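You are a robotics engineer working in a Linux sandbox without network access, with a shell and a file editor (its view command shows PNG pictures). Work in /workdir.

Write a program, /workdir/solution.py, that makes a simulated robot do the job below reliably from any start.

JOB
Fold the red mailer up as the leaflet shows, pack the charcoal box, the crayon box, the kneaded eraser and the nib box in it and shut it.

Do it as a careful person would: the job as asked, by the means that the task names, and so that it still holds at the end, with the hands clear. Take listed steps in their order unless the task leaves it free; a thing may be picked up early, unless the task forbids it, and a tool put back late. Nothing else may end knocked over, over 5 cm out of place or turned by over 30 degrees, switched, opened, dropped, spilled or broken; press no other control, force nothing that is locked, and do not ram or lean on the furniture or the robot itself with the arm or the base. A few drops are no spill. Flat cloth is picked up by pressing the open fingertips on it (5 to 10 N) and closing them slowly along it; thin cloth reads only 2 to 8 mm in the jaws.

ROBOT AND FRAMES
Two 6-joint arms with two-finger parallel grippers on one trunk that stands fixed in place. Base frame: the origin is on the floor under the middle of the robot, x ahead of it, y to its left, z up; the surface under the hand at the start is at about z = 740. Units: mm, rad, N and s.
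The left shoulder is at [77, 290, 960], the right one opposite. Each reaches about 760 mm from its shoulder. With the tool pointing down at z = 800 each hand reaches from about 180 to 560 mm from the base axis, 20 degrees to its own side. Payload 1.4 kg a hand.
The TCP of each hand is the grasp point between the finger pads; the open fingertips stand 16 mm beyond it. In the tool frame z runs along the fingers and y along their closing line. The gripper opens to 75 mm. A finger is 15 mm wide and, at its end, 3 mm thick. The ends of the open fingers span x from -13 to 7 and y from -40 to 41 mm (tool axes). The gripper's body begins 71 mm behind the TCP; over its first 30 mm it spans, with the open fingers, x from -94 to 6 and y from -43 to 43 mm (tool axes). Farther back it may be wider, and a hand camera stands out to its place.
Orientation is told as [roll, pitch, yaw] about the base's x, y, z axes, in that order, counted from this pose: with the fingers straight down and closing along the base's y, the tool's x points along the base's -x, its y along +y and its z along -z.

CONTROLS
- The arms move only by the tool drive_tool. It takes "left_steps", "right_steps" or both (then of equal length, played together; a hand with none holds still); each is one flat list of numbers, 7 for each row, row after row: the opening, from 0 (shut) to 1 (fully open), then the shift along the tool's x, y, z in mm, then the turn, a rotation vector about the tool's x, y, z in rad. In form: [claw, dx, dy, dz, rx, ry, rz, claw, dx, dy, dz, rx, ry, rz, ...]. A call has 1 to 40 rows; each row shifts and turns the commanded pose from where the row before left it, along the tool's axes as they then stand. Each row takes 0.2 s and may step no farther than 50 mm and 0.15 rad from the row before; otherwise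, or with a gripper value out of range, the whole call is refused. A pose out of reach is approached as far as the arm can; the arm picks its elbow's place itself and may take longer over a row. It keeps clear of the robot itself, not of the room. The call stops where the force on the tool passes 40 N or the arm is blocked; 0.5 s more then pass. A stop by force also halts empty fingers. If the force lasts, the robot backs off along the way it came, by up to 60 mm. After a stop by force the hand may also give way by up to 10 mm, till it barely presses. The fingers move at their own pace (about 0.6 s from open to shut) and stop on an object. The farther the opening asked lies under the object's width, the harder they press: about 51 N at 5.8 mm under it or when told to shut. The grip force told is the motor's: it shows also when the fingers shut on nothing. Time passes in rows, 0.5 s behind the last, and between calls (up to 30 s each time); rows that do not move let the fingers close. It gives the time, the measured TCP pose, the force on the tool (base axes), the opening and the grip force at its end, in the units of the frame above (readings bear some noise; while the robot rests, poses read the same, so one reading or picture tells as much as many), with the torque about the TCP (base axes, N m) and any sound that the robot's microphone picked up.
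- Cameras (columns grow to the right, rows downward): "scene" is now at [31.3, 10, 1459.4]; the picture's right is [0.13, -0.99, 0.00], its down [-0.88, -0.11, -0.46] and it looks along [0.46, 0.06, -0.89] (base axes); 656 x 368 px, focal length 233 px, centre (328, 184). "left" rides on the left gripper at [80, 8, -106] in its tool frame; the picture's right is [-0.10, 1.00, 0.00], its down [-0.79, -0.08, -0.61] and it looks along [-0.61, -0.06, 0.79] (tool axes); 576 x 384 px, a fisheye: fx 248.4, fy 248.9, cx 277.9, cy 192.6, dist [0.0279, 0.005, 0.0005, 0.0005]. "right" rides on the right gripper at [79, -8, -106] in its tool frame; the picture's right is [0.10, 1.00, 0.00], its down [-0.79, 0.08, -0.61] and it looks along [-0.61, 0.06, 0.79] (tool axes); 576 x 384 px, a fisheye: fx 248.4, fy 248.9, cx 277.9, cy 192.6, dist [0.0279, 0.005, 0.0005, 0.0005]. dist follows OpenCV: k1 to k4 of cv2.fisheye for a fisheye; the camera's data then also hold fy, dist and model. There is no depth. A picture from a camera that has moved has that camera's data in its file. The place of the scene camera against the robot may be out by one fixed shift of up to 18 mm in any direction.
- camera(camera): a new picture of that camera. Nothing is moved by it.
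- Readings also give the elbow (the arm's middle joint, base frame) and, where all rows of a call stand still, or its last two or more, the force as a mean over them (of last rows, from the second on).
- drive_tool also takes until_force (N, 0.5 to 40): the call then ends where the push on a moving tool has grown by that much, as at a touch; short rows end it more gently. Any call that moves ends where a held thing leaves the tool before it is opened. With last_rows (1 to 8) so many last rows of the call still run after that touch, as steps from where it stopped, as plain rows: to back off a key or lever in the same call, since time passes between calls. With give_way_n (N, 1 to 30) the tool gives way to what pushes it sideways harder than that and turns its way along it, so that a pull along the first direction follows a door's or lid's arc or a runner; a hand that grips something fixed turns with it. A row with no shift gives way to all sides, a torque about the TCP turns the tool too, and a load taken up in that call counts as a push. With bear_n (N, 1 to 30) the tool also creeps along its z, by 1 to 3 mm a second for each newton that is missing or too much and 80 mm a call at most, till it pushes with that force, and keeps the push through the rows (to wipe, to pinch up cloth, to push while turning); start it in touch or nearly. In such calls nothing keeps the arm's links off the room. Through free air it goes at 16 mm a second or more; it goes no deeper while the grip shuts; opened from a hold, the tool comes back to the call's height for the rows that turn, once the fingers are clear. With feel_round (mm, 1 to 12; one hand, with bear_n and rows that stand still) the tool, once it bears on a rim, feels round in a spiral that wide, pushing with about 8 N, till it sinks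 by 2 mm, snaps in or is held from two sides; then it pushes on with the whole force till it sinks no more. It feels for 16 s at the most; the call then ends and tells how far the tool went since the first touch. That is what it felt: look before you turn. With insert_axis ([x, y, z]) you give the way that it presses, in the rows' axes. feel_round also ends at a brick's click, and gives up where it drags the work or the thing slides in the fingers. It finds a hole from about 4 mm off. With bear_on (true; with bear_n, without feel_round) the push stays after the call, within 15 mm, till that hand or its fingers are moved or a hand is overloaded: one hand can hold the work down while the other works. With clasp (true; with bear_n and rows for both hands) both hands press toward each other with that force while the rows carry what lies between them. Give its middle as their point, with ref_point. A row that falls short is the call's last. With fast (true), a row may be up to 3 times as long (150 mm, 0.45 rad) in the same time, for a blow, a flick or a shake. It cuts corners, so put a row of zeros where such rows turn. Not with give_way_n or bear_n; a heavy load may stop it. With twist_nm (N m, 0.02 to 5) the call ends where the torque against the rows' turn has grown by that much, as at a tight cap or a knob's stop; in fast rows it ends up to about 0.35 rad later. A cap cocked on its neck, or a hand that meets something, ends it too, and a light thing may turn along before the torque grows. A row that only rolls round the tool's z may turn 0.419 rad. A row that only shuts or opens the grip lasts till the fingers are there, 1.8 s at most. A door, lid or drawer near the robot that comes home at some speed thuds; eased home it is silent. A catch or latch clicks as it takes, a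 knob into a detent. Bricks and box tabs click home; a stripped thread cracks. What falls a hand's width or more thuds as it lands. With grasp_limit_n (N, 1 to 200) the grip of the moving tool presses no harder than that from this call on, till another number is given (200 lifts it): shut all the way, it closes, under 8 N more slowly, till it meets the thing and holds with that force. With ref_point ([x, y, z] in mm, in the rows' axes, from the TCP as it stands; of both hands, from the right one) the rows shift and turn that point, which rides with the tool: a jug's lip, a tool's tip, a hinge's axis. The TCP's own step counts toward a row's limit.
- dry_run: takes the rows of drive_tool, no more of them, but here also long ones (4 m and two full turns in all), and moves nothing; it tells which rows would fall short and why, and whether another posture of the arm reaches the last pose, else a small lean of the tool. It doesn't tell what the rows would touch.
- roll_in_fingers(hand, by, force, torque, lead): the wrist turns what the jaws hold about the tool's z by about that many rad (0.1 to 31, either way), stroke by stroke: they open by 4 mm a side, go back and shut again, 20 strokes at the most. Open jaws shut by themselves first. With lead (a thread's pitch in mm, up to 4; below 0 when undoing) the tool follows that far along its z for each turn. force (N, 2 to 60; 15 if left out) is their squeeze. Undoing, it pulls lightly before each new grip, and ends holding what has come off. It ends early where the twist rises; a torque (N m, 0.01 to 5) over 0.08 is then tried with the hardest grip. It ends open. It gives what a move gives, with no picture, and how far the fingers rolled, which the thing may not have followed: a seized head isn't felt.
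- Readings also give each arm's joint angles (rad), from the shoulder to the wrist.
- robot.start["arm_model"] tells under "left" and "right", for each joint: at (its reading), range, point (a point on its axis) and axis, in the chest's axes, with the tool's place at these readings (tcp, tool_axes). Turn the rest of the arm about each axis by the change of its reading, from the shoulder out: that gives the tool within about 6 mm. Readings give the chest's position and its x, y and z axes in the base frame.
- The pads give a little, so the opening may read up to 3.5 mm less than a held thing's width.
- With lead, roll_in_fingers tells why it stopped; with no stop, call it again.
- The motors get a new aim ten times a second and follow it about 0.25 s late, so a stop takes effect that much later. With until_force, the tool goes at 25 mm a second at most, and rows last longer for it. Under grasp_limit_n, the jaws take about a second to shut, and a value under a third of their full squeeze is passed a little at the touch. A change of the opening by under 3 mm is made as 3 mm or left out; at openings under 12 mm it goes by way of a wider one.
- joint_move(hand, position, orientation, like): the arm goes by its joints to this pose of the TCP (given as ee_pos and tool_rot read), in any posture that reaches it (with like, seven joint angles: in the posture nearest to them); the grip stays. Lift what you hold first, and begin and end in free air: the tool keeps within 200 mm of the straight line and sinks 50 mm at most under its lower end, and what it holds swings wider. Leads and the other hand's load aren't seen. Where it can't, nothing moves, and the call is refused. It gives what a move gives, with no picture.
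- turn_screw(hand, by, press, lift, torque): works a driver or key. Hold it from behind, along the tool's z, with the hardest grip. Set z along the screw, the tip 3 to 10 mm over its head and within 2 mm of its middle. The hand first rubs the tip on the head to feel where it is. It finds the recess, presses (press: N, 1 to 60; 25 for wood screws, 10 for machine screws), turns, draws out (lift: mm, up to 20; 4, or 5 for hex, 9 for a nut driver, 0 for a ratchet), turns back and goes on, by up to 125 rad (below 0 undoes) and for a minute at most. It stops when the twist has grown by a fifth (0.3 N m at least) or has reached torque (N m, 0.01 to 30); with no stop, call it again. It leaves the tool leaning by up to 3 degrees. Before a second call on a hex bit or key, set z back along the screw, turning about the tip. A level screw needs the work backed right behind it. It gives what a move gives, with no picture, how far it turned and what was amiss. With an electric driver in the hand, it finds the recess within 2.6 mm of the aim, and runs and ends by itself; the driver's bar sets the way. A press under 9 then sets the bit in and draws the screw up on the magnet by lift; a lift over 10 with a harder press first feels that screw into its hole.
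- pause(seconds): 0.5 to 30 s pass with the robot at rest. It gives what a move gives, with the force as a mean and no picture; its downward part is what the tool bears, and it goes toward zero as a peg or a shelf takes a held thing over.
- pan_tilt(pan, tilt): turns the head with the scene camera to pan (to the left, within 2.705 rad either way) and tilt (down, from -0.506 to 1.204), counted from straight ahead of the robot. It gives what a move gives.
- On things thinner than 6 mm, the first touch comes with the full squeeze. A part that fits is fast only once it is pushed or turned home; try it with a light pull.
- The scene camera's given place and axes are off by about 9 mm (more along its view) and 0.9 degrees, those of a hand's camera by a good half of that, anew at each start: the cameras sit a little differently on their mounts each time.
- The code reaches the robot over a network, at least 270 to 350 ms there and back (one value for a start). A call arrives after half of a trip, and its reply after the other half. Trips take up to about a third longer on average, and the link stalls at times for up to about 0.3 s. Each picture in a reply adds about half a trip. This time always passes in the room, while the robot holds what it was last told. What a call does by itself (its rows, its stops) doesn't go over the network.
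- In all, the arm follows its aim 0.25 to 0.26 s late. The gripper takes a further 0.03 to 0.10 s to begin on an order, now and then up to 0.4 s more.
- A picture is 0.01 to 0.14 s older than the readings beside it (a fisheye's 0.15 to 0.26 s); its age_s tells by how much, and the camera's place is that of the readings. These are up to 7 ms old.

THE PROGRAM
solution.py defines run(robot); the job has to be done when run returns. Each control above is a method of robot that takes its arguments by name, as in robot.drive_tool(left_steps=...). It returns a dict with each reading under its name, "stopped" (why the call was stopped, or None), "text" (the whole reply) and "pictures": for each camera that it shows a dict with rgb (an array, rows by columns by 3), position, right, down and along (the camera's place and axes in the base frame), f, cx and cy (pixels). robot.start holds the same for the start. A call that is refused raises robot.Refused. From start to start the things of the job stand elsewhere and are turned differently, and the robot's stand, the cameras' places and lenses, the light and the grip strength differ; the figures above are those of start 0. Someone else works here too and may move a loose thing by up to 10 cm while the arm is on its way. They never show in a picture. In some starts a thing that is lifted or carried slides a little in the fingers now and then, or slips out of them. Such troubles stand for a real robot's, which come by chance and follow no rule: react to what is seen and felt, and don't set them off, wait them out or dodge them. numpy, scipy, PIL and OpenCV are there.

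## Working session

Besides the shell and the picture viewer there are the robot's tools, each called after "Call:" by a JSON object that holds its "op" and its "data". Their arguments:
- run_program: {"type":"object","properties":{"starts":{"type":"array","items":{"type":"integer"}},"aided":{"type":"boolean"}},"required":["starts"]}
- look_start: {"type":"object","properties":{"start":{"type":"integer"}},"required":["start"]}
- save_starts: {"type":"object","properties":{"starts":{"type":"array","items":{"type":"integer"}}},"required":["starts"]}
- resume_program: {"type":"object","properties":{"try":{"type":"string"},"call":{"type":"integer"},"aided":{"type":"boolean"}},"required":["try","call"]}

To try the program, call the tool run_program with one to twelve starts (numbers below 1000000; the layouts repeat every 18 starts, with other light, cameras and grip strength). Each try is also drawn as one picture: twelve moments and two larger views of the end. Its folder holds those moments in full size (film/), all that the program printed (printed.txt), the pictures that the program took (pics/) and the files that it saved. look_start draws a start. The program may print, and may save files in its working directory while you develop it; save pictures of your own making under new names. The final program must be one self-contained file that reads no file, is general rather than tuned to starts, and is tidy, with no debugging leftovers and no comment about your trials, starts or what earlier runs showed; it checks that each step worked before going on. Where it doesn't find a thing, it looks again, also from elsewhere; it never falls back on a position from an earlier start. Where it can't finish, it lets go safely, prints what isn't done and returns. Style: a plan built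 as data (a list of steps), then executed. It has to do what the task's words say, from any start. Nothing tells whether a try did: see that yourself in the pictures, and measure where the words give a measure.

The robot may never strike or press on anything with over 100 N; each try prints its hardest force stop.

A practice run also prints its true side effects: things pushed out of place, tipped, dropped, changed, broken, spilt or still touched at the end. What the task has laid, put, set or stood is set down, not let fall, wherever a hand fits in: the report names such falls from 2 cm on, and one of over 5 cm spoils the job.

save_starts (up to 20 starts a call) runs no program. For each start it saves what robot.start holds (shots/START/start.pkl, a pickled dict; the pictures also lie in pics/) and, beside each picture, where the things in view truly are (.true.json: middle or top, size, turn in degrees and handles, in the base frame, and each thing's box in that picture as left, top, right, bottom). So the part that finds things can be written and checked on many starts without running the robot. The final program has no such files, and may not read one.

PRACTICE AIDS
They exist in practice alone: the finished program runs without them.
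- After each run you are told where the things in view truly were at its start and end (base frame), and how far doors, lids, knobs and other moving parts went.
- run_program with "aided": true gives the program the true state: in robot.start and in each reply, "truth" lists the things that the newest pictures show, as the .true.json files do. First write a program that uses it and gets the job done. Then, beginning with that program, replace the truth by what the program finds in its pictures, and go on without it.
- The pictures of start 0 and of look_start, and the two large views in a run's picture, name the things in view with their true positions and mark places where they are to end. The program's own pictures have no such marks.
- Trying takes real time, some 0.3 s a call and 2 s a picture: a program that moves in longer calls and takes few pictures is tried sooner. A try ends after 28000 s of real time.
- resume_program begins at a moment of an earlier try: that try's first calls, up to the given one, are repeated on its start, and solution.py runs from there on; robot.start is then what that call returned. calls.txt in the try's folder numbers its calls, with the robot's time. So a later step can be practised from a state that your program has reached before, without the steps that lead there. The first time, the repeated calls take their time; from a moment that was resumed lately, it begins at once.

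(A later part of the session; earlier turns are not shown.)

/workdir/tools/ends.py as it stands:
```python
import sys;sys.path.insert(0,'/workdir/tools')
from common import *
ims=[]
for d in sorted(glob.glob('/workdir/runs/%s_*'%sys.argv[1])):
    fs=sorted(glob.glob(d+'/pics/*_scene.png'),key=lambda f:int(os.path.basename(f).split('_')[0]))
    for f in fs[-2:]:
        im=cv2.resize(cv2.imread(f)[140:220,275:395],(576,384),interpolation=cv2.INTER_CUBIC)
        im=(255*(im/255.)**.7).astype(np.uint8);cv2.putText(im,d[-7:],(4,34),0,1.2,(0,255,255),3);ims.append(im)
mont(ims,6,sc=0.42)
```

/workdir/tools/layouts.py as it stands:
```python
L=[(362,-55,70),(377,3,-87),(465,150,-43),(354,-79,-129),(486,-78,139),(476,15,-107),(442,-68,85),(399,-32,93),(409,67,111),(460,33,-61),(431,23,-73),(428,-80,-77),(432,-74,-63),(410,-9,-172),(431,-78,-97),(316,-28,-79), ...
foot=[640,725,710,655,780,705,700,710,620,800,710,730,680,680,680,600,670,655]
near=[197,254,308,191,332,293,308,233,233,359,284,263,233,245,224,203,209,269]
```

Call:
{"op": "run_program", "data": {"starts": [121,122,123,124,125,126]}}

```text
start 121: the program ran to its end; ended at 1388 s after 462 calls; force stops 0; side effects: none; picture: runs/121_start121/film.png
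truly, at the start (base frame, mm): red mailer middle [410.0, -9.0, 741.0], turned -172.0 degrees; charcoal box middle [511.0, 219.0, 748.0], turned -67.0 degrees; red mailer inside top [411.0, -13.0, 743.0], turned -172.0 degrees; crayon box middle [605.0, -222.0, 748.0], turned 176.0 degrees; kneaded eraser middle [362.0, 239.0, 748.0], turned -34.0 degrees; nib box middle [453.0, -325.0, 748.0], turned -81.0 degrees; red mailer right lid wing middle [327.0, -178.0, 741.0], turned to 0.0 degrees (shut 90.0, open 0.0); red mailer lid middle [432.0, -162.0, 741.0], turned to -0.0 degrees (shut 90.0, open 0.0); red mailer tuck flap middle [442.0, -234.0, 741.0], turned to -0.0 degrees (shut 90.0, open 0.0); red mailer right back ear middle [305.0, -102.0, 741.0], turned to 0.0 degrees (shut 90.0, open 0.0); red mailer back wall middle [421.0, -87.0, 741.0], turned to -0.0 degrees (shut 90.0, open 0.0); red mailer right front ear middle [283.0, 50.0, 741.0], turned to -0.0 degrees (shut 90.0, open 0.0); red mailer left lid wing middle [537.0, -148.0, 741.0], turned to 0.0 degrees (shut 90.0, open 0.0); red mailer front wall middle [399.0, 68.0, 741.0], turned to 0.0 degrees (shut 90.0, open 0.0); red mailer right outer wall middle [286.0, -27.0, 741.0], turned to -0.0 degrees (shut 90.0, open 0.0); red mailer right wall top middle [257.0, -31.0, 741.0], turned to -0.0 degrees (shut 90.0, open 0.0)
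truly, at the end (base frame, mm): red mailer right wall top middle [397.0, -99.0, 794.0], turned to 93.9 degrees (shut 90.0, open 0.0); red mailer right outer wall middle [397.0, -102.0, 768.0], turned to 89.5 degrees (shut 90.0, open 0.0); red mailer left wall top middle [404.0, 92.0, 794.0], turned to 94.9 degrees (shut 90.0, open 0.0); red mailer right inner wall middle [397.0, -95.0, 768.0], turned to 85.3 degrees (shut 90.0, open 0.0); red mailer right lid wing middle [398.0, -91.0, 773.0], turned to 89.1 degrees (shut 90.0, open 0.0); red mailer left outer wall middle [404.0, 95.0, 768.0], turned to 89.5 degrees (shut 90.0, open 0.0); red mailer left inner wall middle [403.0, 88.0, 768.0], turned to 84.3 degrees (shut 90.0, open 0.0); red mailer left lid wing middle [404.0, 82.0, 773.0], turned to 93.2 degrees (shut 90.0, open 0.0); red mailer lid middle [401.0, -4.0, 792.0], turned to 91.3 degrees (shut 90.0, open 0.0); red mailer front wall middle [349.0, -2.0, 768.0], turned to 89.2 degrees (shut 90.0, open 0.0); red mailer tuck flap middle [352.0, -2.0, 767.0], turned to 88.3 degrees (shut 90.0, open 0.0); red mailer back wall middle [451.0, -5.0, 768.0], turned to 91.3 degrees (shut 90.0, open 0.0); straight arm middle [489.0, -621.0, 747.0], turned -84.0 degrees; bent leg middle [359.0, -683.0, 751.0], turned -95.0 degrees
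truly, parts that move: red mailer right lid wing turns from 90 (shut) to 0 (open) degrees: 0 at the start, 0 to 154.3 on the way, 89.1 at the end; red mailer lid turns from 90 (shut) to 0 (open) degrees: -0 at the start, -61.4 to 91.4 on the way, 91.3 at the end; red mailer tuck flap turns from 90 (shut) to 0 (open) degrees: -0 at the start, -24.6 to 140.2 on the way, 88.3 at the end; red mailer right back ear turns from 90 (shut) to 0 (open) degrees: 0 at the start, -42.8 to 142.1 on the way, 89.4 at the end; red mailer back wall turns from 90 (shut) to 0 (open) degrees: -0 at the start, -1.9 to 150.3 on the way, 91.3 at the end; red mailer right front ear turns from 90 (shut) to 0 (open) degrees: -0 at the start, -0 to 146.5 on the way, 89.4 at the end; red mailer left lid wing turns from 90 (shut) to 0 (open) degrees: 0 at the start, 0 to 161.1 on the way, 93.2 at the end; red mailer front wall turns from 90 (shut) to 0 (open) degrees: 0 at the start, 0 to 94.6 on the way, 89.2 at the end
The mailer is folded, packed and shut.

start 122: the program ran to its end; ended at 1314 s after 460 calls; force stops 0; side effects: none; picture: runs/121_start122/film.png
truly, at the start (base frame, mm): red mailer middle [431.0, -78.0, 741.0], turned -97.0 degrees; charcoal box middle [469.0, 217.0, 748.0], turned 41.0 degrees; red mailer inside top [435.0, -79.0, 743.0], turned -97.0 degrees; crayon box middle [454.0, -370.0, 748.0], turned -86.0 degrees; kneaded eraser middle [350.0, 185.0, 748.0], turned -41.0 degrees; nib box middle [304.0, -336.0, 748.0], turned 71.0 degrees; red mailer left front ear middle [368.0, 47.0, 741.0], turned to -0.0 degrees (shut 90.0, open 0.0); red mailer left wall top middle [448.0, 76.0, 741.0], turned to -0.0 degrees (shut 90.0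, open 0.0); red mailer left outer wall middle [445.0, 46.0, 741.0], turned to -0.0 degrees (shut 90.0, open 0.0); red mailer left inner wall middle [452.0, 104.0, 741.0], turned to 0.0 degrees (shut 90.0, open 0.0); red mailer right front ear middle [341.0, -186.0, 741.0], turned to -0.0 degrees (shut 90.0, open 0.0); red mailer front wall middle [353.0, -69.0, 741.0], turned to 0.0 degrees (shut 90.0, open 0.0); red mailer right outer wall middle [417.0, -202.0, 741.0], turned to -0.0 degrees (shut 90.0, open 0.0); red mailer right wall top middle [413.0, -232.0, 741.0], turned to -0.0 degrees (shut 90.0, open 0.0); red mailer left back ear middle [520.0, 30.0, 741.0], turned to 0.0 degrees (shut 90.0, open 0.0); red mailer right inner wall middle [410.0, -261.0, 741.0], turned to 0.0 degrees (shut 90.0, open 0.0)
truly, at the end (base frame, mm): red mailer right wall top middle [401.0, -100.0, 794.0], turned to 94.7 degrees (shut 90.0, open 0.0); red mailer right outer wall middle [401.0, -104.0, 768.0], turned to 89.5 degrees (shut 90.0, open 0.0); red mailer left wall top middle [415.0, 90.0, 794.0], turned to 94.6 degrees (shut 90.0, open 0.0); red mailer right inner wall middle [401.0, -97.0, 768.0], turned to 84.5 degrees (shut 90.0, open 0.0); red mailer right lid wing middle [402.0, -93.0, 773.0], turned to 88.8 degrees (shut 90.0, open 0.0); red mailer left outer wall middle [415.0, 93.0, 768.0], turned to 89.5 degrees (shut 90.0, open 0.0); red mailer left inner wall middle [414.0, 86.0, 768.0], turned to 84.6 degrees (shut 90.0, open 0.0); red mailer left lid wing middle [414.0, 80.0, 773.0], turned to 93.7 degrees (shut 90.0, open 0.0); red mailer lid middle [408.0, -5.0, 792.0], turned to 91.2 degrees (shut 90.0, open 0.0); red mailer front wall middle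 [356.0, -2.0, 768.0], turned to 89.1 degrees (shut 90.0, open 0.0); red mailer tuck flap middle [359.0, -2.0, 767.0], turned to 88.4 degrees (shut 90.0, open 0.0); red mailer back wall middle [459.0, -9.0, 768.0], turned to 91.3 degrees (shut 90.0, open 0.0); straight arm middle [489.0, -671.0, 747.0], turned -84.0 degrees
truly, parts that move: red mailer left front ear turns from 90 (shut) to 0 (open) degrees: -0 at the start, -0 to 145 on the way, 89.4 at the end; red mailer left wall top turns from 90 (shut) to 0 (open) degrees: -0 at the start, -0.1 to 95 on the way, 94.6 at the end; red mailer left outer wall turns from 90 (shut) to 0 (open) degrees: -0 at the start, -0 to 90.5 on the way, 89.5 at the end; red mailer left inner wall turns from 90 (shut) to 0 (open) degrees: 0 at the start, -0.1 to 110.8 on the way, 84.6 at the end; red mailer right front ear turns from 90 (shut) to 0 (open) degrees: -0 at the start, -0 to 145.1 on the way, 89.4 at the end; red mailer front wall turns from 90 (shut) to 0 (open) degrees: 0 at the start, 0 to 95 on the way, 89.1 at the end; red mailer right outer wall turns from 90 (shut) to 0 (open) degrees: -0 at the start, -0 to 90.5 on the way, 89.5 at the end; red mailer right wall top turns from 90 (shut) to 0 (open) degrees: -0 at the start, -0 to 95.4 on the way, 94.7 at the end
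The mailer is folded, packed and shut.

start 123: the program ran to its end; ended at 565 s after 195 calls; force stops 0; side effects: none; picture: runs/121_start123/film.png
truly, at the start (base frame, mm): red mailer middle [316.0, -28.0, 741.0], turned -79.0 degrees; charcoal box middle [475.0, 261.0, 748.0], turned -109.0 degrees; red mailer inside top [320.0, -28.0, 743.0], turned -79.0 degrees; crayon box middle [289.0, -315.0, 748.0], turned 172.0 degrees; kneaded eraser middle [485.0, 354.0, 748.0], turned -39.0 degrees; nib box middle [508.0, -176.0, 748.0], turned -161.0 degrees; red mailer left wall top middle [286.0, 124.0, 741.0], turned to -0.0 degrees (shut 90.0, open 0.0); red mailer left outer wall middle [292.0, 94.0, 741.0], turned to -0.0 degrees (shut 90.0, open 0.0); red mailer left inner wall middle [281.0, 152.0, 741.0], turned to 0.0 degrees (shut 90.0, open 0.0); red mailer left back ear middle [369.0, 101.0, 741.0], turned to 0.0 degrees (shut 90.0, open 0.0); red mailer left front ear middle [218.0, 72.0, 741.0], turned to -0.0 degrees (shut 90.0, open 0.0); red mailer left lid wing middle [448.0, 105.0, 741.0], turned to 0.0 degrees (shut 90.0, open 0.0); red mailer back wall middle [393.0, -14.0, 741.0], turned to -0.0 degrees (shut 90.0, open 0.0); red mailer right front ear middle [263.0, -158.0, 741.0], turned to -0.0 degrees (shut 90.0, open 0.0); red mailer right outer wall middle [340.0, -151.0, 741.0], turned to -0.0 degrees (shut 90.0, open 0.0); red mailer right wall top middle [345.0, -180.0, 741.0], turned to -0.0 degrees (shut 90.0, open 0.0)
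truly, at the end (base frame, mm): red mailer middle [334.0, -109.0, 742.0], turned 10.0 degrees; charcoal box middle [471.0, 257.0, 748.0], turned 179.0 degrees; red mailer inside top [333.0, -105.0, 743.0], turned 10.0 degrees; crayon box middle [345.0, -387.0, 748.0], turned -150.0 degrees; kneaded eraser middle [485.0, 354.0, 748.0], turned -39.0 degrees; nib box middle [511.0, -270.0, 748.0], turned -150.0 degrees; red mailer front wall middle [347.0, -182.0, 756.0], turned to 32.2 degrees (shut 90.0, open 0.0); red mailer left front ear middle [231.0, -201.0, 756.0], turned to 0.1 degrees (shut 90.0, open 0.0); red mailer right front ear middle [462.0, -161.0, 756.0], turned to 0.1 degrees (shut 90.0, open 0.0); red mailer tuck flap middle [295.0, 112.0, 752.0], turned to 25.4 degrees (shut 90.0, open 0.0); red mailer left outer wall middle [211.0, -131.0, 742.0], turned to 0.1 degrees (shut 90.0, open 0.0); red mailer left wall top middle [182.0, -136.0, 742.0], turned to 0.0 degrees (shut 90.0, open 0.0); red mailer left inner wall middle [153.0, -141.0, 742.0], turned to 0.0 degrees (shut 90.0, open 0.0); red mailer right lid wing middle [412.0, 62.0, 742.0], turned to 0.1 degrees (shut 90.0, open 0.0); red mailer right outer wall middle [457.0, -88.0, 742.0], turned to 0.0 degrees (shut 90.0, open 0.0); red mailer lid middle [308.0, 43.0, 742.0], turned to 0.2 degrees (shut 90.0, open 0.0)
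truly, parts that move: red mailer left wall top turns from 90 (shut) to 0 (open) degrees: -0 at the start, -0 to -0 on the way, 0 at the end; red mailer left outer wall turns from 90 (shut) to 0 (open) degrees: -0 at the start, -0 to 0.2 on the way, 0.1 at the end; red mailer left inner wall turns from 90 (shut) to 0 (open) degrees: 0 at the start, 0 to 0 on the way, 0 at the end; red mailer left back ear turns from 90 (shut) to 0 (open) degrees: 0 at the start, 0 to 0.1 on the way, 0.1 at the end; red mailer left front ear turns from 90 (shut) to 0 (open) degrees: -0 at the start, -0 to 0.1 on the way, 0.1 at the end; red mailer left lid wing turns from 90 (shut) to 0 (open) degrees: 0 at the start, 0 to 68.3 on the way, 36.1 at the end; red mailer back wall turns from 90 (shut) to 0 (open) degrees: -0 at the start, -0 to 2.2 on the way, 0.3 at the end; red mailer right front ear turns from 90 (shut) to 0 (open) degrees: -0 at the start, -0 to 0.1 on the way, 0.1 at the end
slide the mailer round: the flap was missed
press the left wing flat: a move was cut short: stopped in row 19 (left hand): the arm was blocked (arm near the robot's body); the commanded pose is now the measured one
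press the left wing flat: a move was cut short: stopped in row 19 (left hand): the arm was blocked (arm near the robot's body); the commanded pose is now the measured one
Not done: press the left wing flat; press the right wing flat; lift the front wall's edge; lift the lid's edge; raise the back wall; raise the front wall; turn the front wall to the robot; fold the right front ear in; fold the right back ear in; fold the left front ear in; fold the left back ear in; roll the first side wall in; roll the second side wall in; fold the lid's tuck flap; fold the lid's right wing; fold the lid's left wing; pack the kneaded eraser; pack the nib box; pack the charcoal box; pack the crayon box; shut the lid

start 124: the program ran to its end; ended at 1310 s after 467 calls; force stops 0; side effects: none; picture: runs/121_start124/film.png
truly, at the start (base frame, mm): red mailer middle [329.0, -65.0, 741.0], turned -67.0 degrees; charcoal box middle [449.0, 250.0, 748.0], turned 47.0 degrees; red mailer inside top [333.0, -64.0, 743.0], turned -67.0 degrees; crayon box middle [503.0, -308.0, 748.0], turned 82.0 degrees; kneaded eraser middle [566.0, 144.0, 748.0], turned -131.0 degrees; nib box middle [347.0, -343.0, 748.0], turned 138.0 degrees; red mailer right front ear middle [305.0, -203.0, 741.0], turned to -0.0 degrees (shut 90.0, open 0.0); red mailer right wall top middle [390.0, -208.0, 741.0], turned to -0.0 degrees (shut 90.0, open 0.0); red mailer right outer wall middle [378.0, -180.0, 741.0], turned to -0.0 degrees (shut 90.0, open 0.0); red mailer right inner wall middle [402.0, -234.0, 741.0], turned to 0.0 degrees (shut 90.0, open 0.0); red mailer front wall middle [258.0, -96.0, 741.0], turned to 0.0 degrees (shut 90.0, open 0.0); red mailer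 right back ear middle [446.0, -143.0, 741.0], turned to 0.0 degrees (shut 90.0, open 0.0); red mailer back wall middle [401.0, -35.0, 741.0], turned to -0.0 degrees (shut 90.0, open 0.0); red mailer right lid wing middle [514.0, -102.0, 741.0], turned to 0.0 degrees (shut 90.0, open 0.0); red mailer left front ear middle [213.0, 12.0, 741.0], turned to -0.0 degrees (shut 90.0, open 0.0); red mailer lid middle [471.0, -4.0, 741.0], turned to -0.0 degrees (shut 90.0, open 0.0)
truly, at the end (base frame, mm): red mailer right wall top middle [401.0, -105.0, 794.0], turned to 93.9 degrees (shut 90.0, open 0.0); red mailer right outer wall middle [400.0, -108.0, 768.0], turned to 89.5 degrees (shut 90.0, open 0.0); red mailer left wall top middle [424.0, 84.0, 794.0], turned to 94.8 degrees (shut 90.0, open 0.0); red mailer right inner wall middle [401.0, -101.0, 768.0], turned to 85.3 degrees (shut 90.0, open 0.0); red mailer right lid wing middle [402.0, -97.0, 773.0], turned to 88.8 degrees (shut 90.0, open 0.0); red mailer left outer wall middle [425.0, 87.0, 768.0], turned to 89.5 degrees (shut 90.0, open 0.0); red mailer left inner wall middle [424.0, 80.0, 768.0], turned to 84.4 degrees (shut 90.0, open 0.0); red mailer left lid wing middle [424.0, 74.0, 773.0], turned to 94.4 degrees (shut 90.0, open 0.0); red mailer lid middle [413.0, -10.0, 792.0], turned to 91.3 degrees (shut 90.0, open 0.0); red mailer front wall middle [361.0, -4.0, 768.0], turned to 89.3 degrees (shut 90.0, open 0.0); red mailer tuck flap middle [364.0, -4.0, 767.0], turned to 88.2 degrees (shut 90.0, open 0.0); red mailer back wall middle [463.0, -17.0, 768.0], turned to 91.2 degrees (shut 90.0, open 0.0); straight arm middle [439.0, -671.0, 747.0], turned -84.0 degrees
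truly, parts that move: red mailer right front ear turns from 90 (shut) to 0 (open) degrees: -0 at the start, -0 to 146 on the way, 89.4 at the end; red mailer right wall top turns from 90 (shut) to 0 (open) degrees: -0 at the start, -0 to 95.6 on the way, 93.9 at the end; red mailer right outer wall turns from 90 (shut) to 0 (open) degrees: -0 at the start, -0 to 90.5 on the way, 89.5 at the end; red mailer right inner wall turns from 90 (shut) to 0 (open) degrees: 0 at the start, 0 to 110.7 on the way, 85.3 at the end; red mailer front wall turns from 90 (shut) to 0 (open) degrees: 0 at the start, -0.1 to 95.1 on the way, 89.3 at the end; red mailer right back ear turns from 90 (shut) to 0 (open) degrees: 0 at the start, -29.8 to 145.9 on the way, 89.4 at the end; red mailer back wall turns from 90 (shut) to 0 (open) degrees: -0 at the start, -0 to 147.3 on the way, 91.2 at the end; red mailer right lid wing turns from 90 (shut) to 0 (open) degrees: 0 at the start, 0 to 151.9 on the way, 88.8 at the end
The mailer is folded, packed and shut.

start 125: the program ran to its end; ended at 1529 s after 513 calls; force stops 3, the hardest at 40 N; side effects: none; picture: runs/121_start125/film.png
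truly, at the start (base frame, mm): red mailer middle [464.0, 122.0, 741.0], turned -80.0 degrees; charcoal box middle [605.0, 360.0, 748.0], turned -178.0 degrees; red mailer inside top [468.0, 123.0, 743.0], turned -80.0 degrees; crayon box middle [377.0, -90.0, 748.0], turned -76.0 degrees; kneaded eraser middle [452.0, 421.0, 748.0], turned -174.0 degrees; nib box middle [500.0, -186.0, 748.0], turned 40.0 degrees; bent leg middle [409.0, -583.0, 751.0], turned -95.0 degrees; straight arm middle [539.0, -521.0, 747.0], turned -84.0 degrees; red mailer left inner wall middle [433.0, 303.0, 741.0], turned to 0.0 degrees (shut 90.0, open 0.0); red mailer left wall top middle [438.0, 274.0, 741.0], turned to -0.0 degrees (shut 90.0, open 0.0); red mailer left front ear middle [369.0, 224.0, 741.0], turned to -0.0 degrees (shut 90.0, open 0.0); red mailer left outer wall middle [443.0, 245.0, 741.0], turned to -0.0 degrees (shut 90.0, open 0.0); red mailer right inner wall middle [495.0, -59.0, 741.0], turned to 0.0 degrees (shut 90.0, open 0.0)
truly, at the end (base frame, mm): red mailer right wall top middle [408.0, -101.0, 794.0], turned to 94.4 degrees (shut 90.0, open 0.0); red mailer left wall top middle [415.0, 89.0, 794.0], turned to 94.2 degrees (shut 90.0, open 0.0); red mailer right outer wall middle [408.0, -104.0, 768.0], turned to 89.5 degrees (shut 90.0, open 0.0); red mailer right inner wall middle [408.0, -97.0, 768.0], turned to 84.8 degrees (shut 90.0, open 0.0); red mailer right lid wing middle [409.0, -92.0, 773.0], turned to 91.2 degrees (shut 90.0, open 0.0); red mailer left outer wall middle [416.0, 93.0, 768.0], turned to 89.5 degrees (shut 90.0, open 0.0); red mailer left inner wall middle [415.0, 86.0, 768.0], turned to 85.0 degrees (shut 90.0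, open 0.0); red mailer left lid wing middle [416.0, 80.0, 773.0], turned to 94.1 degrees (shut 90.0, open 0.0); red mailer lid middle [412.0, -6.0, 792.0], turned to 91.1 degrees (shut 90.0, open 0.0); bent leg middle [409.0, -583.0, 751.0], turned -95.0 degrees; red mailer front wall middle [360.0, -4.0, 768.0], turned to 89.1 degrees (shut 90.0, open 0.0); red mailer tuck flap middle [363.0, -4.0, 767.0], turned to 88.4 degrees (shut 90.0, open 0.0); straight arm middle [539.0, -521.0, 747.0], turned -84.0 degrees; red mailer back wall middle [463.0, -8.0, 768.0], turned to 91.3 degrees (shut 90.0, open 0.0)
truly, parts that move: red mailer left inner wall turns from 90 (shut) to 0 (open) degrees: 0 at the start, -0.1 to 110.3 on the way, 85 at the end; red mailer left wall top turns from 90 (shut) to 0 (open) degrees: -0 at the start, -0.2 to 97.5 on the way, 94.2 at the end; red mailer left front ear turns from 90 (shut) to 0 (open) degrees: -0 at the start, -0 to 146 on the way, 89.4 at the end; red mailer left outer wall turns from 90 (shut) to 0 (open) degrees: -0 at the start, -0 to 90.5 on the way, 89.5 at the end; red mailer right inner wall turns from 90 (shut) to 0 (open) degrees: 0 at the start, 0 to 111.3 on the way, 84.8 at the end; red mailer left back ear turns from 90 (shut) to 0 (open) degrees: 0 at the start, -32.6 to 143.6 on the way, 89.4 at the end; red mailer front wall turns from 90 (shut) to 0 (open) degrees: 0 at the start, -1.3 to 94.3 on the way, 89.1 at the end; red mailer left lid wing turns from 90 (shut) to 0 (open) degrees: 0 at the start, 0 to 162.6 on the way, 94.1 at the end
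make room: the crayon box is not seen where it was
slide the mailer round: a move was cut short: stopped in row 5 (left hand): the force on the tool passed its limit at 40 N (the readings are from after the stop); the commanded pose is now the measured one
slide the mailer round: a move was cut short: stopped in row 2 (left hand): the force on the tool passed its limit at 40 N (the readings are from after the stop); the commanded pose is now the measured one
The mailer is folded, packed and shut.

start 126: the program ran to its end; ended at 1279 s after 457 calls; force stops 0; side effects: none; picture: runs/121_start126/film.png
truly, at the start (base frame, mm): red mailer middle [362.0, -55.0, 741.0], turned 70.0 degrees; charcoal box middle [250.0, 348.0, 748.0], turned -70.0 degrees; red mailer inside top [358.0, -53.0, 743.0], turned 70.0 degrees; crayon box middle [448.0, -322.0, 748.0], turned 61.0 degrees; kneaded eraser middle [336.0, 211.0, 748.0], turned 171.0 degrees; nib box middle [585.0, -184.0, 748.0], turned 41.0 degrees; red mailer right back ear middle [330.0, 82.0, 741.0], turned to 0.0 degrees (shut 90.0, open 0.0); red mailer left outer wall middle [319.0, -172.0, 741.0], turned to -0.0 degrees (shut 90.0, open 0.0); red mailer left back ear middle [249.0, -138.0, 741.0], turned to 0.0 degrees (shut 90.0, open 0.0); red mailer right lid wing middle [253.0, 99.0, 741.0], turned to 0.0 degrees (shut 90.0, open 0.0); red mailer left wall top middle [308.0, -200.0, 741.0], turned to 0.0 degrees (shut 90.0, open 0.0); red mailer left inner wall middle [298.0, -227.0, 741.0], turned to 0.0 degrees (shut 90.0, open 0.0); red mailer back wall middle [288.0, -28.0, 741.0], turned to -0.0 degrees (shut 90.0, open 0.0); red mailer left front ear middle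 [393.0, -191.0, 741.0], turned to -0.0 degrees (shut 90.0, open 0.0); red mailer right outer wall middle [405.0, 63.0, 741.0], turned to -0.0 degrees (shut 90.0, open 0.0); red mailer right wall top middle [415.0, 91.0, 741.0], turned to -0.0 degrees (shut 90.0, open 0.0)
truly, at the end (base frame, mm): red mailer right wall top middle [400.0, -101.0, 794.0], turned to 94.7 degrees (shut 90.0, open 0.0); red mailer right outer wall middle [399.0, -104.0, 768.0], turned to 89.5 degrees (shut 90.0, open 0.0); red mailer left wall top middle [410.0, 90.0, 794.0], turned to 94.2 degrees (shut 90.0, open 0.0); red mailer right inner wall middle [400.0, -97.0, 768.0], turned to 84.5 degrees (shut 90.0, open 0.0); red mailer right lid wing middle [401.0, -93.0, 773.0], turned to 88.8 degrees (shut 90.0, open 0.0); red mailer left outer wall middle [411.0, 93.0, 768.0], turned to 89.5 degrees (shut 90.0, open 0.0); red mailer left inner wall middle [410.0, 86.0, 768.0], turned to 85.0 degrees (shut 90.0, open 0.0); red mailer left lid wing middle [411.0, 80.0, 773.0], turned to 93.3 degrees (shut 90.0, open 0.0); red mailer lid middle [406.0, -6.0, 792.0], turned to 91.3 degrees (shut 90.0, open 0.0); red mailer front wall middle [353.0, -3.0, 768.0], turned to 89.3 degrees (shut 90.0, open 0.0); red mailer tuck flap middle [356.0, -3.0, 767.0], turned to 88.2 degrees (shut 90.0, open 0.0); red mailer back wall middle [456.0, -8.0, 768.0], turned to 91.2 degrees (shut 90.0, open 0.0); straight arm middle [439.0, -621.0, 747.0], turned -84.0 degrees; bent leg middle [309.0, -683.0, 751.0], turned -95.0 degrees
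truly, parts that move: red mailer right back ear turns from 90 (shut) to 0 (open) degrees: 0 at the start, -38.9 to 143.5 on the way, 89.4 at the end; red mailer left outer wall turns from 90 (shut) to 0 (open) degrees: -0 at the start, -0 to 90.5 on the way, 89.5 at the end; red mailer left back ear turns from 90 (shut) to 0 (open) degrees: 0 at the start, -38.9 to 142.7 on the way, 89.4 at the end; red mailer right lid wing turns from 90 (shut) to 0 (open) degrees: 0 at the start, 0 to 150.7 on the way, 88.8 at the end; red mailer left wall top turns from 90 (shut) to 0 (open) degrees: 0 at the start, 0 to 98 on the way, 94.2 at the end; red mailer left inner wall turns from 90 (shut) to 0 (open) degrees: 0 at the start, 0 to 111.4 on the way, 85 at the end; red mailer back wall turns from 90 (shut) to 0 (open) degrees: -0 at the start, -0 to 149.3 on the way, 91.2 at the end; red mailer left front ear turns from 90 (shut) to 0 (open) degrees: -0 at the start, -0 to 141.6 on the way, 89.4 at the end
The mailer is folded, packed and shut.
```

View /workdir/runs/121_start123/film.png

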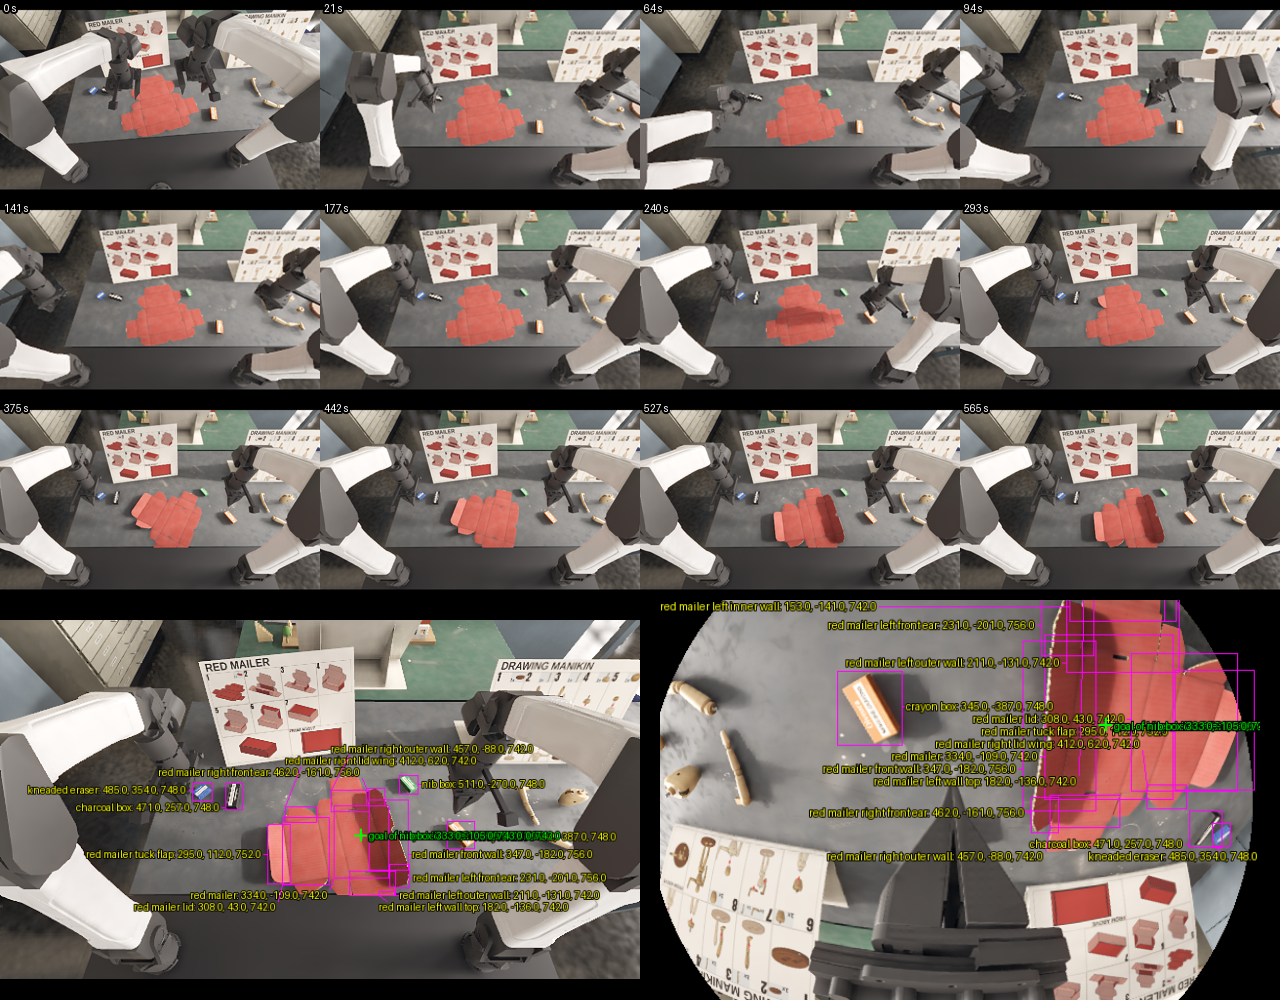

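```bash
cd /workdir && python tools/ends.py 121; cp pics/t.png pics/ends121.png; tail -45 runs/121_start123/calls.txt | tr '\n' ';'; echo; ls runs/121_start123/film; grep -l "press the left wing flat" runs/*/out.txt | tail -30 | tr '\n' ' '; echo; grep -l "near the robot's body" runs/*/out.txt runs/*/printed.txt | tr '\n' ' '; cat src/kin.py | sed -n 40,106p; cat src/shape.py; cat tools/check.py
```

```text
151 461.5 s drive_tool;152 463.9 s drive_tool;153 468.6 s drive_tool;154 473.6 s drive_tool;155 476.7 s drive_tool;156 477.8 s joint_move;157 478.1 s camera;158 478.7 s camera;159 479.2 s camera;160 487.9 s drive_tool;161 494.0 s drive_tool;162 496.9 s drive_tool;163 499.4 s drive_tool;164 500.9 s drive_tool;165 504.2 s drive_tool;166 505.3 s joint_move;167 505.7 s camera;168 506.3 s camera;169 506.9 s camera;170 513.1 s drive_tool;171 514.3 s drive_tool;172 519.3 s drive_tool;173 520.4 s joint_move;174 523.3 s drive_tool;175 525.9 s drive_tool;176 527.0 s joint_move;177 527.3 s camera;178 527.9 s camera;179 528.5 s camera;180 534.9 s drive_tool;181 536.0 s drive_tool;182 541.0 s drive_tool;183 542.1 s joint_move;184 545.0 s drive_tool;185 547.6 s drive_tool;186 548.6 s joint_move;187 549.0 s camera;188 549.6 s camera;189 550.2 s camera;190 555.0 s drive_tool;191 557.6 s drive_tool;192 558.7 s joint_move;193 561.6 s drive_tool;194 564.1 s drive_tool;195 565.2 s joint_move;
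00_0s.png
01_21s.png
02_64s.png
03_94s.png
04_141s.png
05_177s.png
06_240s.png
07_293s.png
08_375s.png
09_442s.png
10_527s.png
11_565s.png
runs/090_start13/out.txt runs/092_start15/out.txt runs/094_start33/out.txt runs/098_start51/out.txt runs/104_start69/out.txt 
runs/121_start123/printed.txt     T[:3, 3] = p
    return T


def inv(T):
    return pose(T[:3, :3].T, -T[:3, :3].T @ T[:3, 3])


def apply(T, points):
    return np.asarray(points, float) @ T[:3, :3].T + T[:3, 3]


def read_pose(reply, hand):
    return pose(Rot.from_euler('xyz', reply[hand + '_tool_rot']).as_matrix() @ DOWN, reply[hand + '_ee_pos'])


def chain(hand, q):
    """Tool pose, joint axes and points on them for six joint angles."""
    s = SIDE[hand]
    out = np.array([np.cos(q[0]), -s * np.sin(q[0]), 0.0])
    n = np.array([-out[1], out[0], 0.0])

    def way(a):
        return np.sin(a) * out + np.cos(a) * EZ
    foot = np.array([60.0, 300.0 * s, 960.0])
    shoulder = foot + 20.0 * out
    elbow = shoulder + UPPER * way(q[1])
    wrist = elbow + FORE * way(q[1] + q[2] - FORE_BEND)
    pitch = q[1] + q[2] + q[3]
    d, a = way(pitch), way(pitch - np.pi / 2)
    knuckle = wrist + WRIST * d
    R = turn(s * a * (q[4] - np.pi / 2)) @ np.column_stack([-a, n, d]) @ turn(-s * q[5] * EZ)
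    T = pose(R, knuckle + PALM * R[:, 2] + CRANK * R[:, 0])
    axes = np.array([-s * EZ, n, n, n, s * a, -s * R[:, 2]])
    return T, axes, np.array([foot, shoulder, elbow, wrist, knuckle, knuckle])


def forward(hand, q):
    return chain(hand, q)[0]


def jacobian(hand, q):
    T, axes, points = chain(hand, q)
    return np.vstack([np.cross(axes, T[:3, 3] - points).T, axes.T])


def joints(hand, T):
    """Joint angles for a tool pose and how far (rad) they are from the nearest limit."""
    s = SIDE[hand]
    R = T[:3, :3]
    k = T[:3, 3] - PALM * R[:, 2] - CRANK * R[:, 0] - np.array([60.0, 300.0 * s, 960.0])
    out = unit([k[0], k[1], 0.0])
    n = np.array([-out[1], out[0], 0.0])
    pitch = np.arctan2(R[:, 2] @ out, R[2, 2]) % (2 * np.pi)
    d = np.sin(pitch) * out + np.cos(pitch) * EZ
    a = -np.cos(pitch) * out + np.sin(pitch) * EZ
    swing = np.arcsin(np.clip(R[:, 2] @ n, -1, 1))
    rest = (turn(a * swing) @ np.column_stack([-a, n, d])).T @ R
    w = k - WRIST * d - 20.0 * out
    r = np.linalg.norm(w)
    c = (r * r - UPPER ** 2 - FORE ** 2) / (2 * UPPER * FORE)
    bend = np.arccos(np.clip(c, -1, 1))
    q1 = np.arctan2(w @ out, w[2]) - np.arctan2(FORE * np.sin(bend), UPPER + FORE * np.cos(bend))
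    q2 = bend + FORE_BEND
    q = np.array([-s * np.arctan2(out[1], out[0]), q1, q2, pitch - q1 - q2,
                  np.pi / 2 + s * swing, -s * np.arctan2(rest[1, 0], rest[0, 0])])
    return q, min((q - Q_LOW).min(), (Q_HIGH - q).min(), (UPPER + FORE - 8.0 - r) / 200.0)
def block(xs, ys, zs):
    return np.array([(x, y, z) for x in xs for y in ys for z in zs], float)


def rod(a, b, radius):
    u = unit(np.cross(b - a, [0.3, 0.5, 0.1]))
    v = np.cross(unit(b - a), u)
    return np.array([end + radius * (np.cos(t) * u + np.sin(t) * v)
                     for end in (a, b) for t in np.arange(8) * np.pi / 4])


def hand_parts(hand, width):
    """The hand as the corners of convex parts, in tool axes."""
    cuts = [(16, -6, 7, 2.5), (0, -17, 7.5, 4), (-24, -38, 9, 10), (-36, -55, 9.5, 15), (-47, -94, 10, 20),
            (-64, -94, 10, 24)]
    parts = [np.vstack([block((x0, x1), (s * width / 2, s * (width / 2 + thick)), [z]) for z, x0, x1, thick in pair])
             for s in (-1, 1) for pair in zip(cuts, cuts[1:])]
    y = 8 * SIDE[hand]
    return parts + [block((-94, 10), (-43, 43), (-82, -55)), block((-94, -70), (-18, 18), (-112, -82)),
                    rod(np.array([-44, 0, -82]), np.array([-44, 0, -195]), 31),
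                    block((-20, 72), (y - 8, y + 8), (-126, -114)), block((68, 100), (y - 15, y + 15), (-136, -104))]


def arm_parts(hand, T, width):
    """The hand, wrist and arm as convex parts in the base frame."""
    _, axes, at = chain(hand, joints(hand, T)[0])
    out = SIDE[hand] * axes[4]
    return [apply(T, part) for part in hand_parts(hand, width)] + [
        rod(at[4] + 25 * out, at[4] + 90 * out, 32), rod(at[3] - 36 * axes[3], at[3] + 36 * axes[3], 36),
        rod(at[3], at[4] + 60 * out, 30), rod(at[2], at[3], 68), rod(at[1], at[2], 60)]


def clears(hand, way, points, margin):
    """Whether an arm at a waypoint keeps off those of some points that stand above the table."""
    points = points[points[:, 2] > TABLE + 12]
    for part in arm_parts(hand, way.pose, way.opening):
        near = points[((points > part.min(0) - margin) & (points < part.max(0) + margin)).all(1)]
        if len(near):
            planes = ConvexHull(part).equations
            if (near @ planes[:, :3].T + planes[:, 3]).max(1).min() < margin:
                return False
    return True
import sys;sys.path.insert(0,'/workdir/tools')
from view import *
import traceback
os.chdir('/tmp');g={};exec(compile(open('/workdir/solution.py').read(),'/workdir/solution.py','exec'),g);g['print']=lambda *a,**k:None
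from layouts import L,foot,near
from data import truth
ST=int(sys.argv[1]);m=Mock(g,ST);x=g['Job'](m);rows={h:[] for h in x.arms}
_ap=g['arm_parts']
def thin(h,T,w):
    at=g['chain'](h,g['joints'](h,T)[0])[2];return _ap(h,T,w)[:-2]+[g['rod'](at[2],at[3],45),g['rod'](at[1],at[2],45)]
g['arm_parts']=thin
orig=g['Arm'].row;total=[0];shots=[]
def row(a,w):
    r=orig(a,w);rows[a.hand].append((w.pose,w.opening,min(a.solve(w)[1],g['joints'](a.hand,a.command)[1]),a.command));return r
g['Arm'].row=row
def drive(**kw):
    n=max(map(len,rows.values()));best=(99,-1,-1);st=(99,-1,-1);low=(999,-1);room=9;far=0;total[0]+=n*.2+.9
    S={k:v for k,v in slabs(g,x.box,x.angles).items() if x.angles['back']<=70 or k not in('lid','tuck','wing L','wing R')};names=list(S);card=((99,0,0),'');lid=((99,0,0),'')
    U={k:v for k,v in slabs(g,x.box,{**x.angles,'back':90,'tuck':max(15,x.angles['tuck'])}).items() if k in('lid','tuck','wing L','wing R')} if x.angles['back']>70 else {}
    for k in list(range(0,n,3))+[n-1]:
        P={};C={}
        for h,a in x.arms.items():
            T,o,r,c=rows[h][k] if rows[h] else (a.goal.pose,a.goal.opening,9,a.command);C[h]=g['arm_parts'](h,c,o);P[h]=g['arm_parts'](h,T,o);room=min(room,r)
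            if rows[h]:
                st=min(st,closest(P[h][:-1],[STAND],99),closest(C[h][:-1],[STAND],99));low=min([low]+[(p[:,2].min()-740,i) for i,p in enumerate(P[h]) if i not in(0,5,1,6)])
                Q=np.vstack(P[h]);far=max(far,(Q[:,0]-.15*(Q[:,2]-740)).max())
        card=min([card]+[(closest([p for i,p in enumerate(P[h]) if i not in(0,1,5,6)],list(S.values()),99),h+' row %d/%d'%(k,n)) for h in rows])
        if U: lid=min([lid]+[(closest([p+1e3*(i in(0,1,5,6)) for i,p in enumerate(P[h])],list(U.values()),99),h+' row %d/%d'%(k,n)) for h in rows])
        best=min(best,closest(P['left'],P['right'],99),closest(C['left'],C['right'],99))
    m.n+=1
    if card[0][0]<(5 if card[0][1] in(0,3) else 14): print(m.n,'card',card[1],'%.0f'%card[0][0],[n for i,n in enumerate(NAMES) if i not in(0,1,5,6)][card[0][1]],names[card[0][2]],[s.name for s in traceback.extract_stack() if 'solution' in s.filename][:2])
    if lid[0][0]<15: print(m.n,'LID',lid[1],'%.0f'%lid[0][0],NAMES[lid[0][1]],list(U)[lid[0][2]],[s.name for s in traceback.extract_stack() if 'solution' in s.filename][:2])
    if best[0]<20 or st[0]<20 or low[0]<8 or room<.08 or far>x.far-8:
        f=[s for s in traceback.extract_stack() if 'solution' in s.filename and s.name not in('move','go','travel','main')]
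        print(m.n,'/'.join(s.name+':%d'%s.lineno for s in f),[h for h in rows if rows[h]],'arms %.0f %s %s'%(best[0],NAMES[best[1]],NAMES[best[2]]),'stand %.0f %s'%(st[0],NAMES[st[1]]),'low %.0f %s'%(low[0],NAMES[low[1]]),'room %.2f'%room,'far %d'%(far-x.far))
    r={'text':'left_ click','stopped':None}
    for h,a in x.arms.items():
        T=g['forward'](h,a.aim);rows[h].clear()
        r.update({h+'_ee_pos':T[:3,3],h+'_tool_rot':g['Rot'].from_matrix(T[:3,:3]@g['DOWN']).as_euler('xyz'),h+'_grip_width':max(2,a.goal.opening),h+'_force':[0,0,0],h+'_grasp_force':0})
    m.log.append((0,0,r));return r
m.drive_tool=drive;m.pause=lambda **k:None;x.settle=lambda h:None;g['is_inside']=lambda *a:True
x.note=x.tell=x.tell_seek=x.begin=lambda *a:None
x.look=lambda *a:x.home(*[h for h in g['HANDS'] if h!=x.holder]);x.view=lambda c:None;g['seek']=lambda *a:True;g['holds']=lambda *a:True
T={}
for f in glob.glob(f'/workdir/shots/{ST}/pics/*true.json'):
    t=json.load(open(f));T.update(truth(g,t if isinstance(t,list) else t['things'],np.eye(4))['things'])
x.items={n:T[n] for n in g['ITEMS']};x.box=g['on_table'](*L[ST][:2],np.radians(L[ST][2]));x.far=float(os.environ.get('FAR',foot[ST]));x.near=near[ST];x.leaflet=np.array([(x.far,0,800.)]);x.stand_aside()
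try:
    for step in g['PLAN'][1:int(os.environ.get('LAST',99))]:
        for _ in range(step.tries):
            if not step.done(x):
                import time;t=time.time();was=dict(x.items);step.act(x);x.look()
                if os.environ.get('V'): print('>',step.name,'%.0fs'%(time.time()-t),[(n[:4],*g['place_of'](was[n])[:2].round().astype(int).tolist(),*g['place_of'](p)[:2].round().astype(int).tolist()) for n,p in x.items.items() if p is not was[n]],{k:round(v) for k,v in x.angles.items() if v} if 'slide' in step.name else '')
        if not step.done(x): print('NOT DONE',step.name)
    print('ok',m.n,'calls %.0f s'%total[0])
except g['Trouble'] as e: print('call',m.n+1,e,step.name,{h:a.aim.round(2) for h,a in x.arms.items()},[s.name+':%d'%s.lineno for s in traceback.extract_tb(e.__traceback__)][1:-1])
```

```bash
cd /workdir && grep -n "STAND" tools/*.py | head -5; V=1 LAST=6 timeout 550 python tools/check.py 15 | cut -c1-220; for r in 092_start15 094_start33 098_start51 104_start69; do grep -A3 "press the left wing flat" runs/$r/out.txt | cut -c1-160; done
```

```text
tools/check.py:25:                st=min(st,closest(P[h][:-1],[STAND],99),closest(C[h][:-1],[STAND],99));low=min([low]+[(p[:,2].min()-740,i) for i,p in enumerate(P[h]) if i not in(0,5,1,6)])
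tools/check2.py:25:                st=min(st,closest(P[h][:-1],[STAND],99),closest(C[h][:-1],[STAND],99));low=min([low]+[(p[:,2].min()-740,i) for i,p in enumerate(P[h]) if i not in(0,5,1,6)])
tools/mock.py:20:STAND=np.array([(x,y,z) for x in(-150,150) for y in(-450,450) for z in(850,895)],float)
1 stand_aside:1076/play:821 ['left', 'right'] arms 99 upper upper stand 99 upper low 206 upper room 0.06 far -203
> find the things to pack 0s [] 
> make room 2s [('nib ', 508, -176, 503, -280)] 
> make room 2s [('char', 475, 261, 483, 260)] 
> make room 1s [('cray', 289, -315, 363, -380)] 
> slide the mailer round 21s [] {'wing L': 14}
> slide the mailer round 19s [] {'wing L': 33}
> slide the mailer round 10s [] {'tuck': 14, 'wing L': 33}
> slide the mailer round 7s [] {'tuck': 33, 'wing L': 33}
> press the left wing flat 1s [] 
ok 54 calls 174 s
== 146 press the left wing flat t=417
 148 flat l off [-4  1 -1] F [  0   0 -18] w 55.4 | true [ 0 -3 -1]  {'wing L': 29}
 156 look q 0.87 moved [ 1 -2 -1] {'wing L': 29} | true [ 0 -1  0]  
== 156 press the left wing flat t=440
 158 flat l off [-5  1  0] F [  0   0 -18] w 56.2 | true [ 0 -3 -2]  {'wing L': 0}
 166 look q 0.87 moved [ 1 -2 -2] {'wing L': 10} | true [ 0 -1  0]  
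== 166 lift the front wall's edge t=464
== 138 press the left wing flat t=390
 140 TEXT ['left hand out of reach, approached as far as the arm can: row 12 (row 12: t']
press the left wing flat: a move was cut short: out of reach
    ['press_flat:1299', 'go:996', 'move:2067', 'move:774']
 141 TEXT ['left hand out of reach, approached as far as the arm can: row 1 (row 1: the']
 149 look q 0.82 moved [ 2 -6 -3] {'wing L': 10}
== 138 press the left wing flat t=425
 140 flat l off [-3  2 -1] F [  0   0 -18] w 55.4
 146 look q 0.88 moved [ 1 -2 -1] {'wing L': 29}
== 146 press the left wing flat t=449
 148 flat l off [-4  1  0] F [  0   0 -18] w 56.2
 154 look q 0.88 moved [0 0 0] {'wing L': 9}
== 154 lift the front wall's edge t=472
== 149 press the left wing flat t=428
 151 flat l off [-4  2  0] F [  0   0 -18] w 56.2
 157 look q 0.87 moved [-1 -4 -2] {'wing L': 9}
== 157 lift the front wall's edge t=451
```

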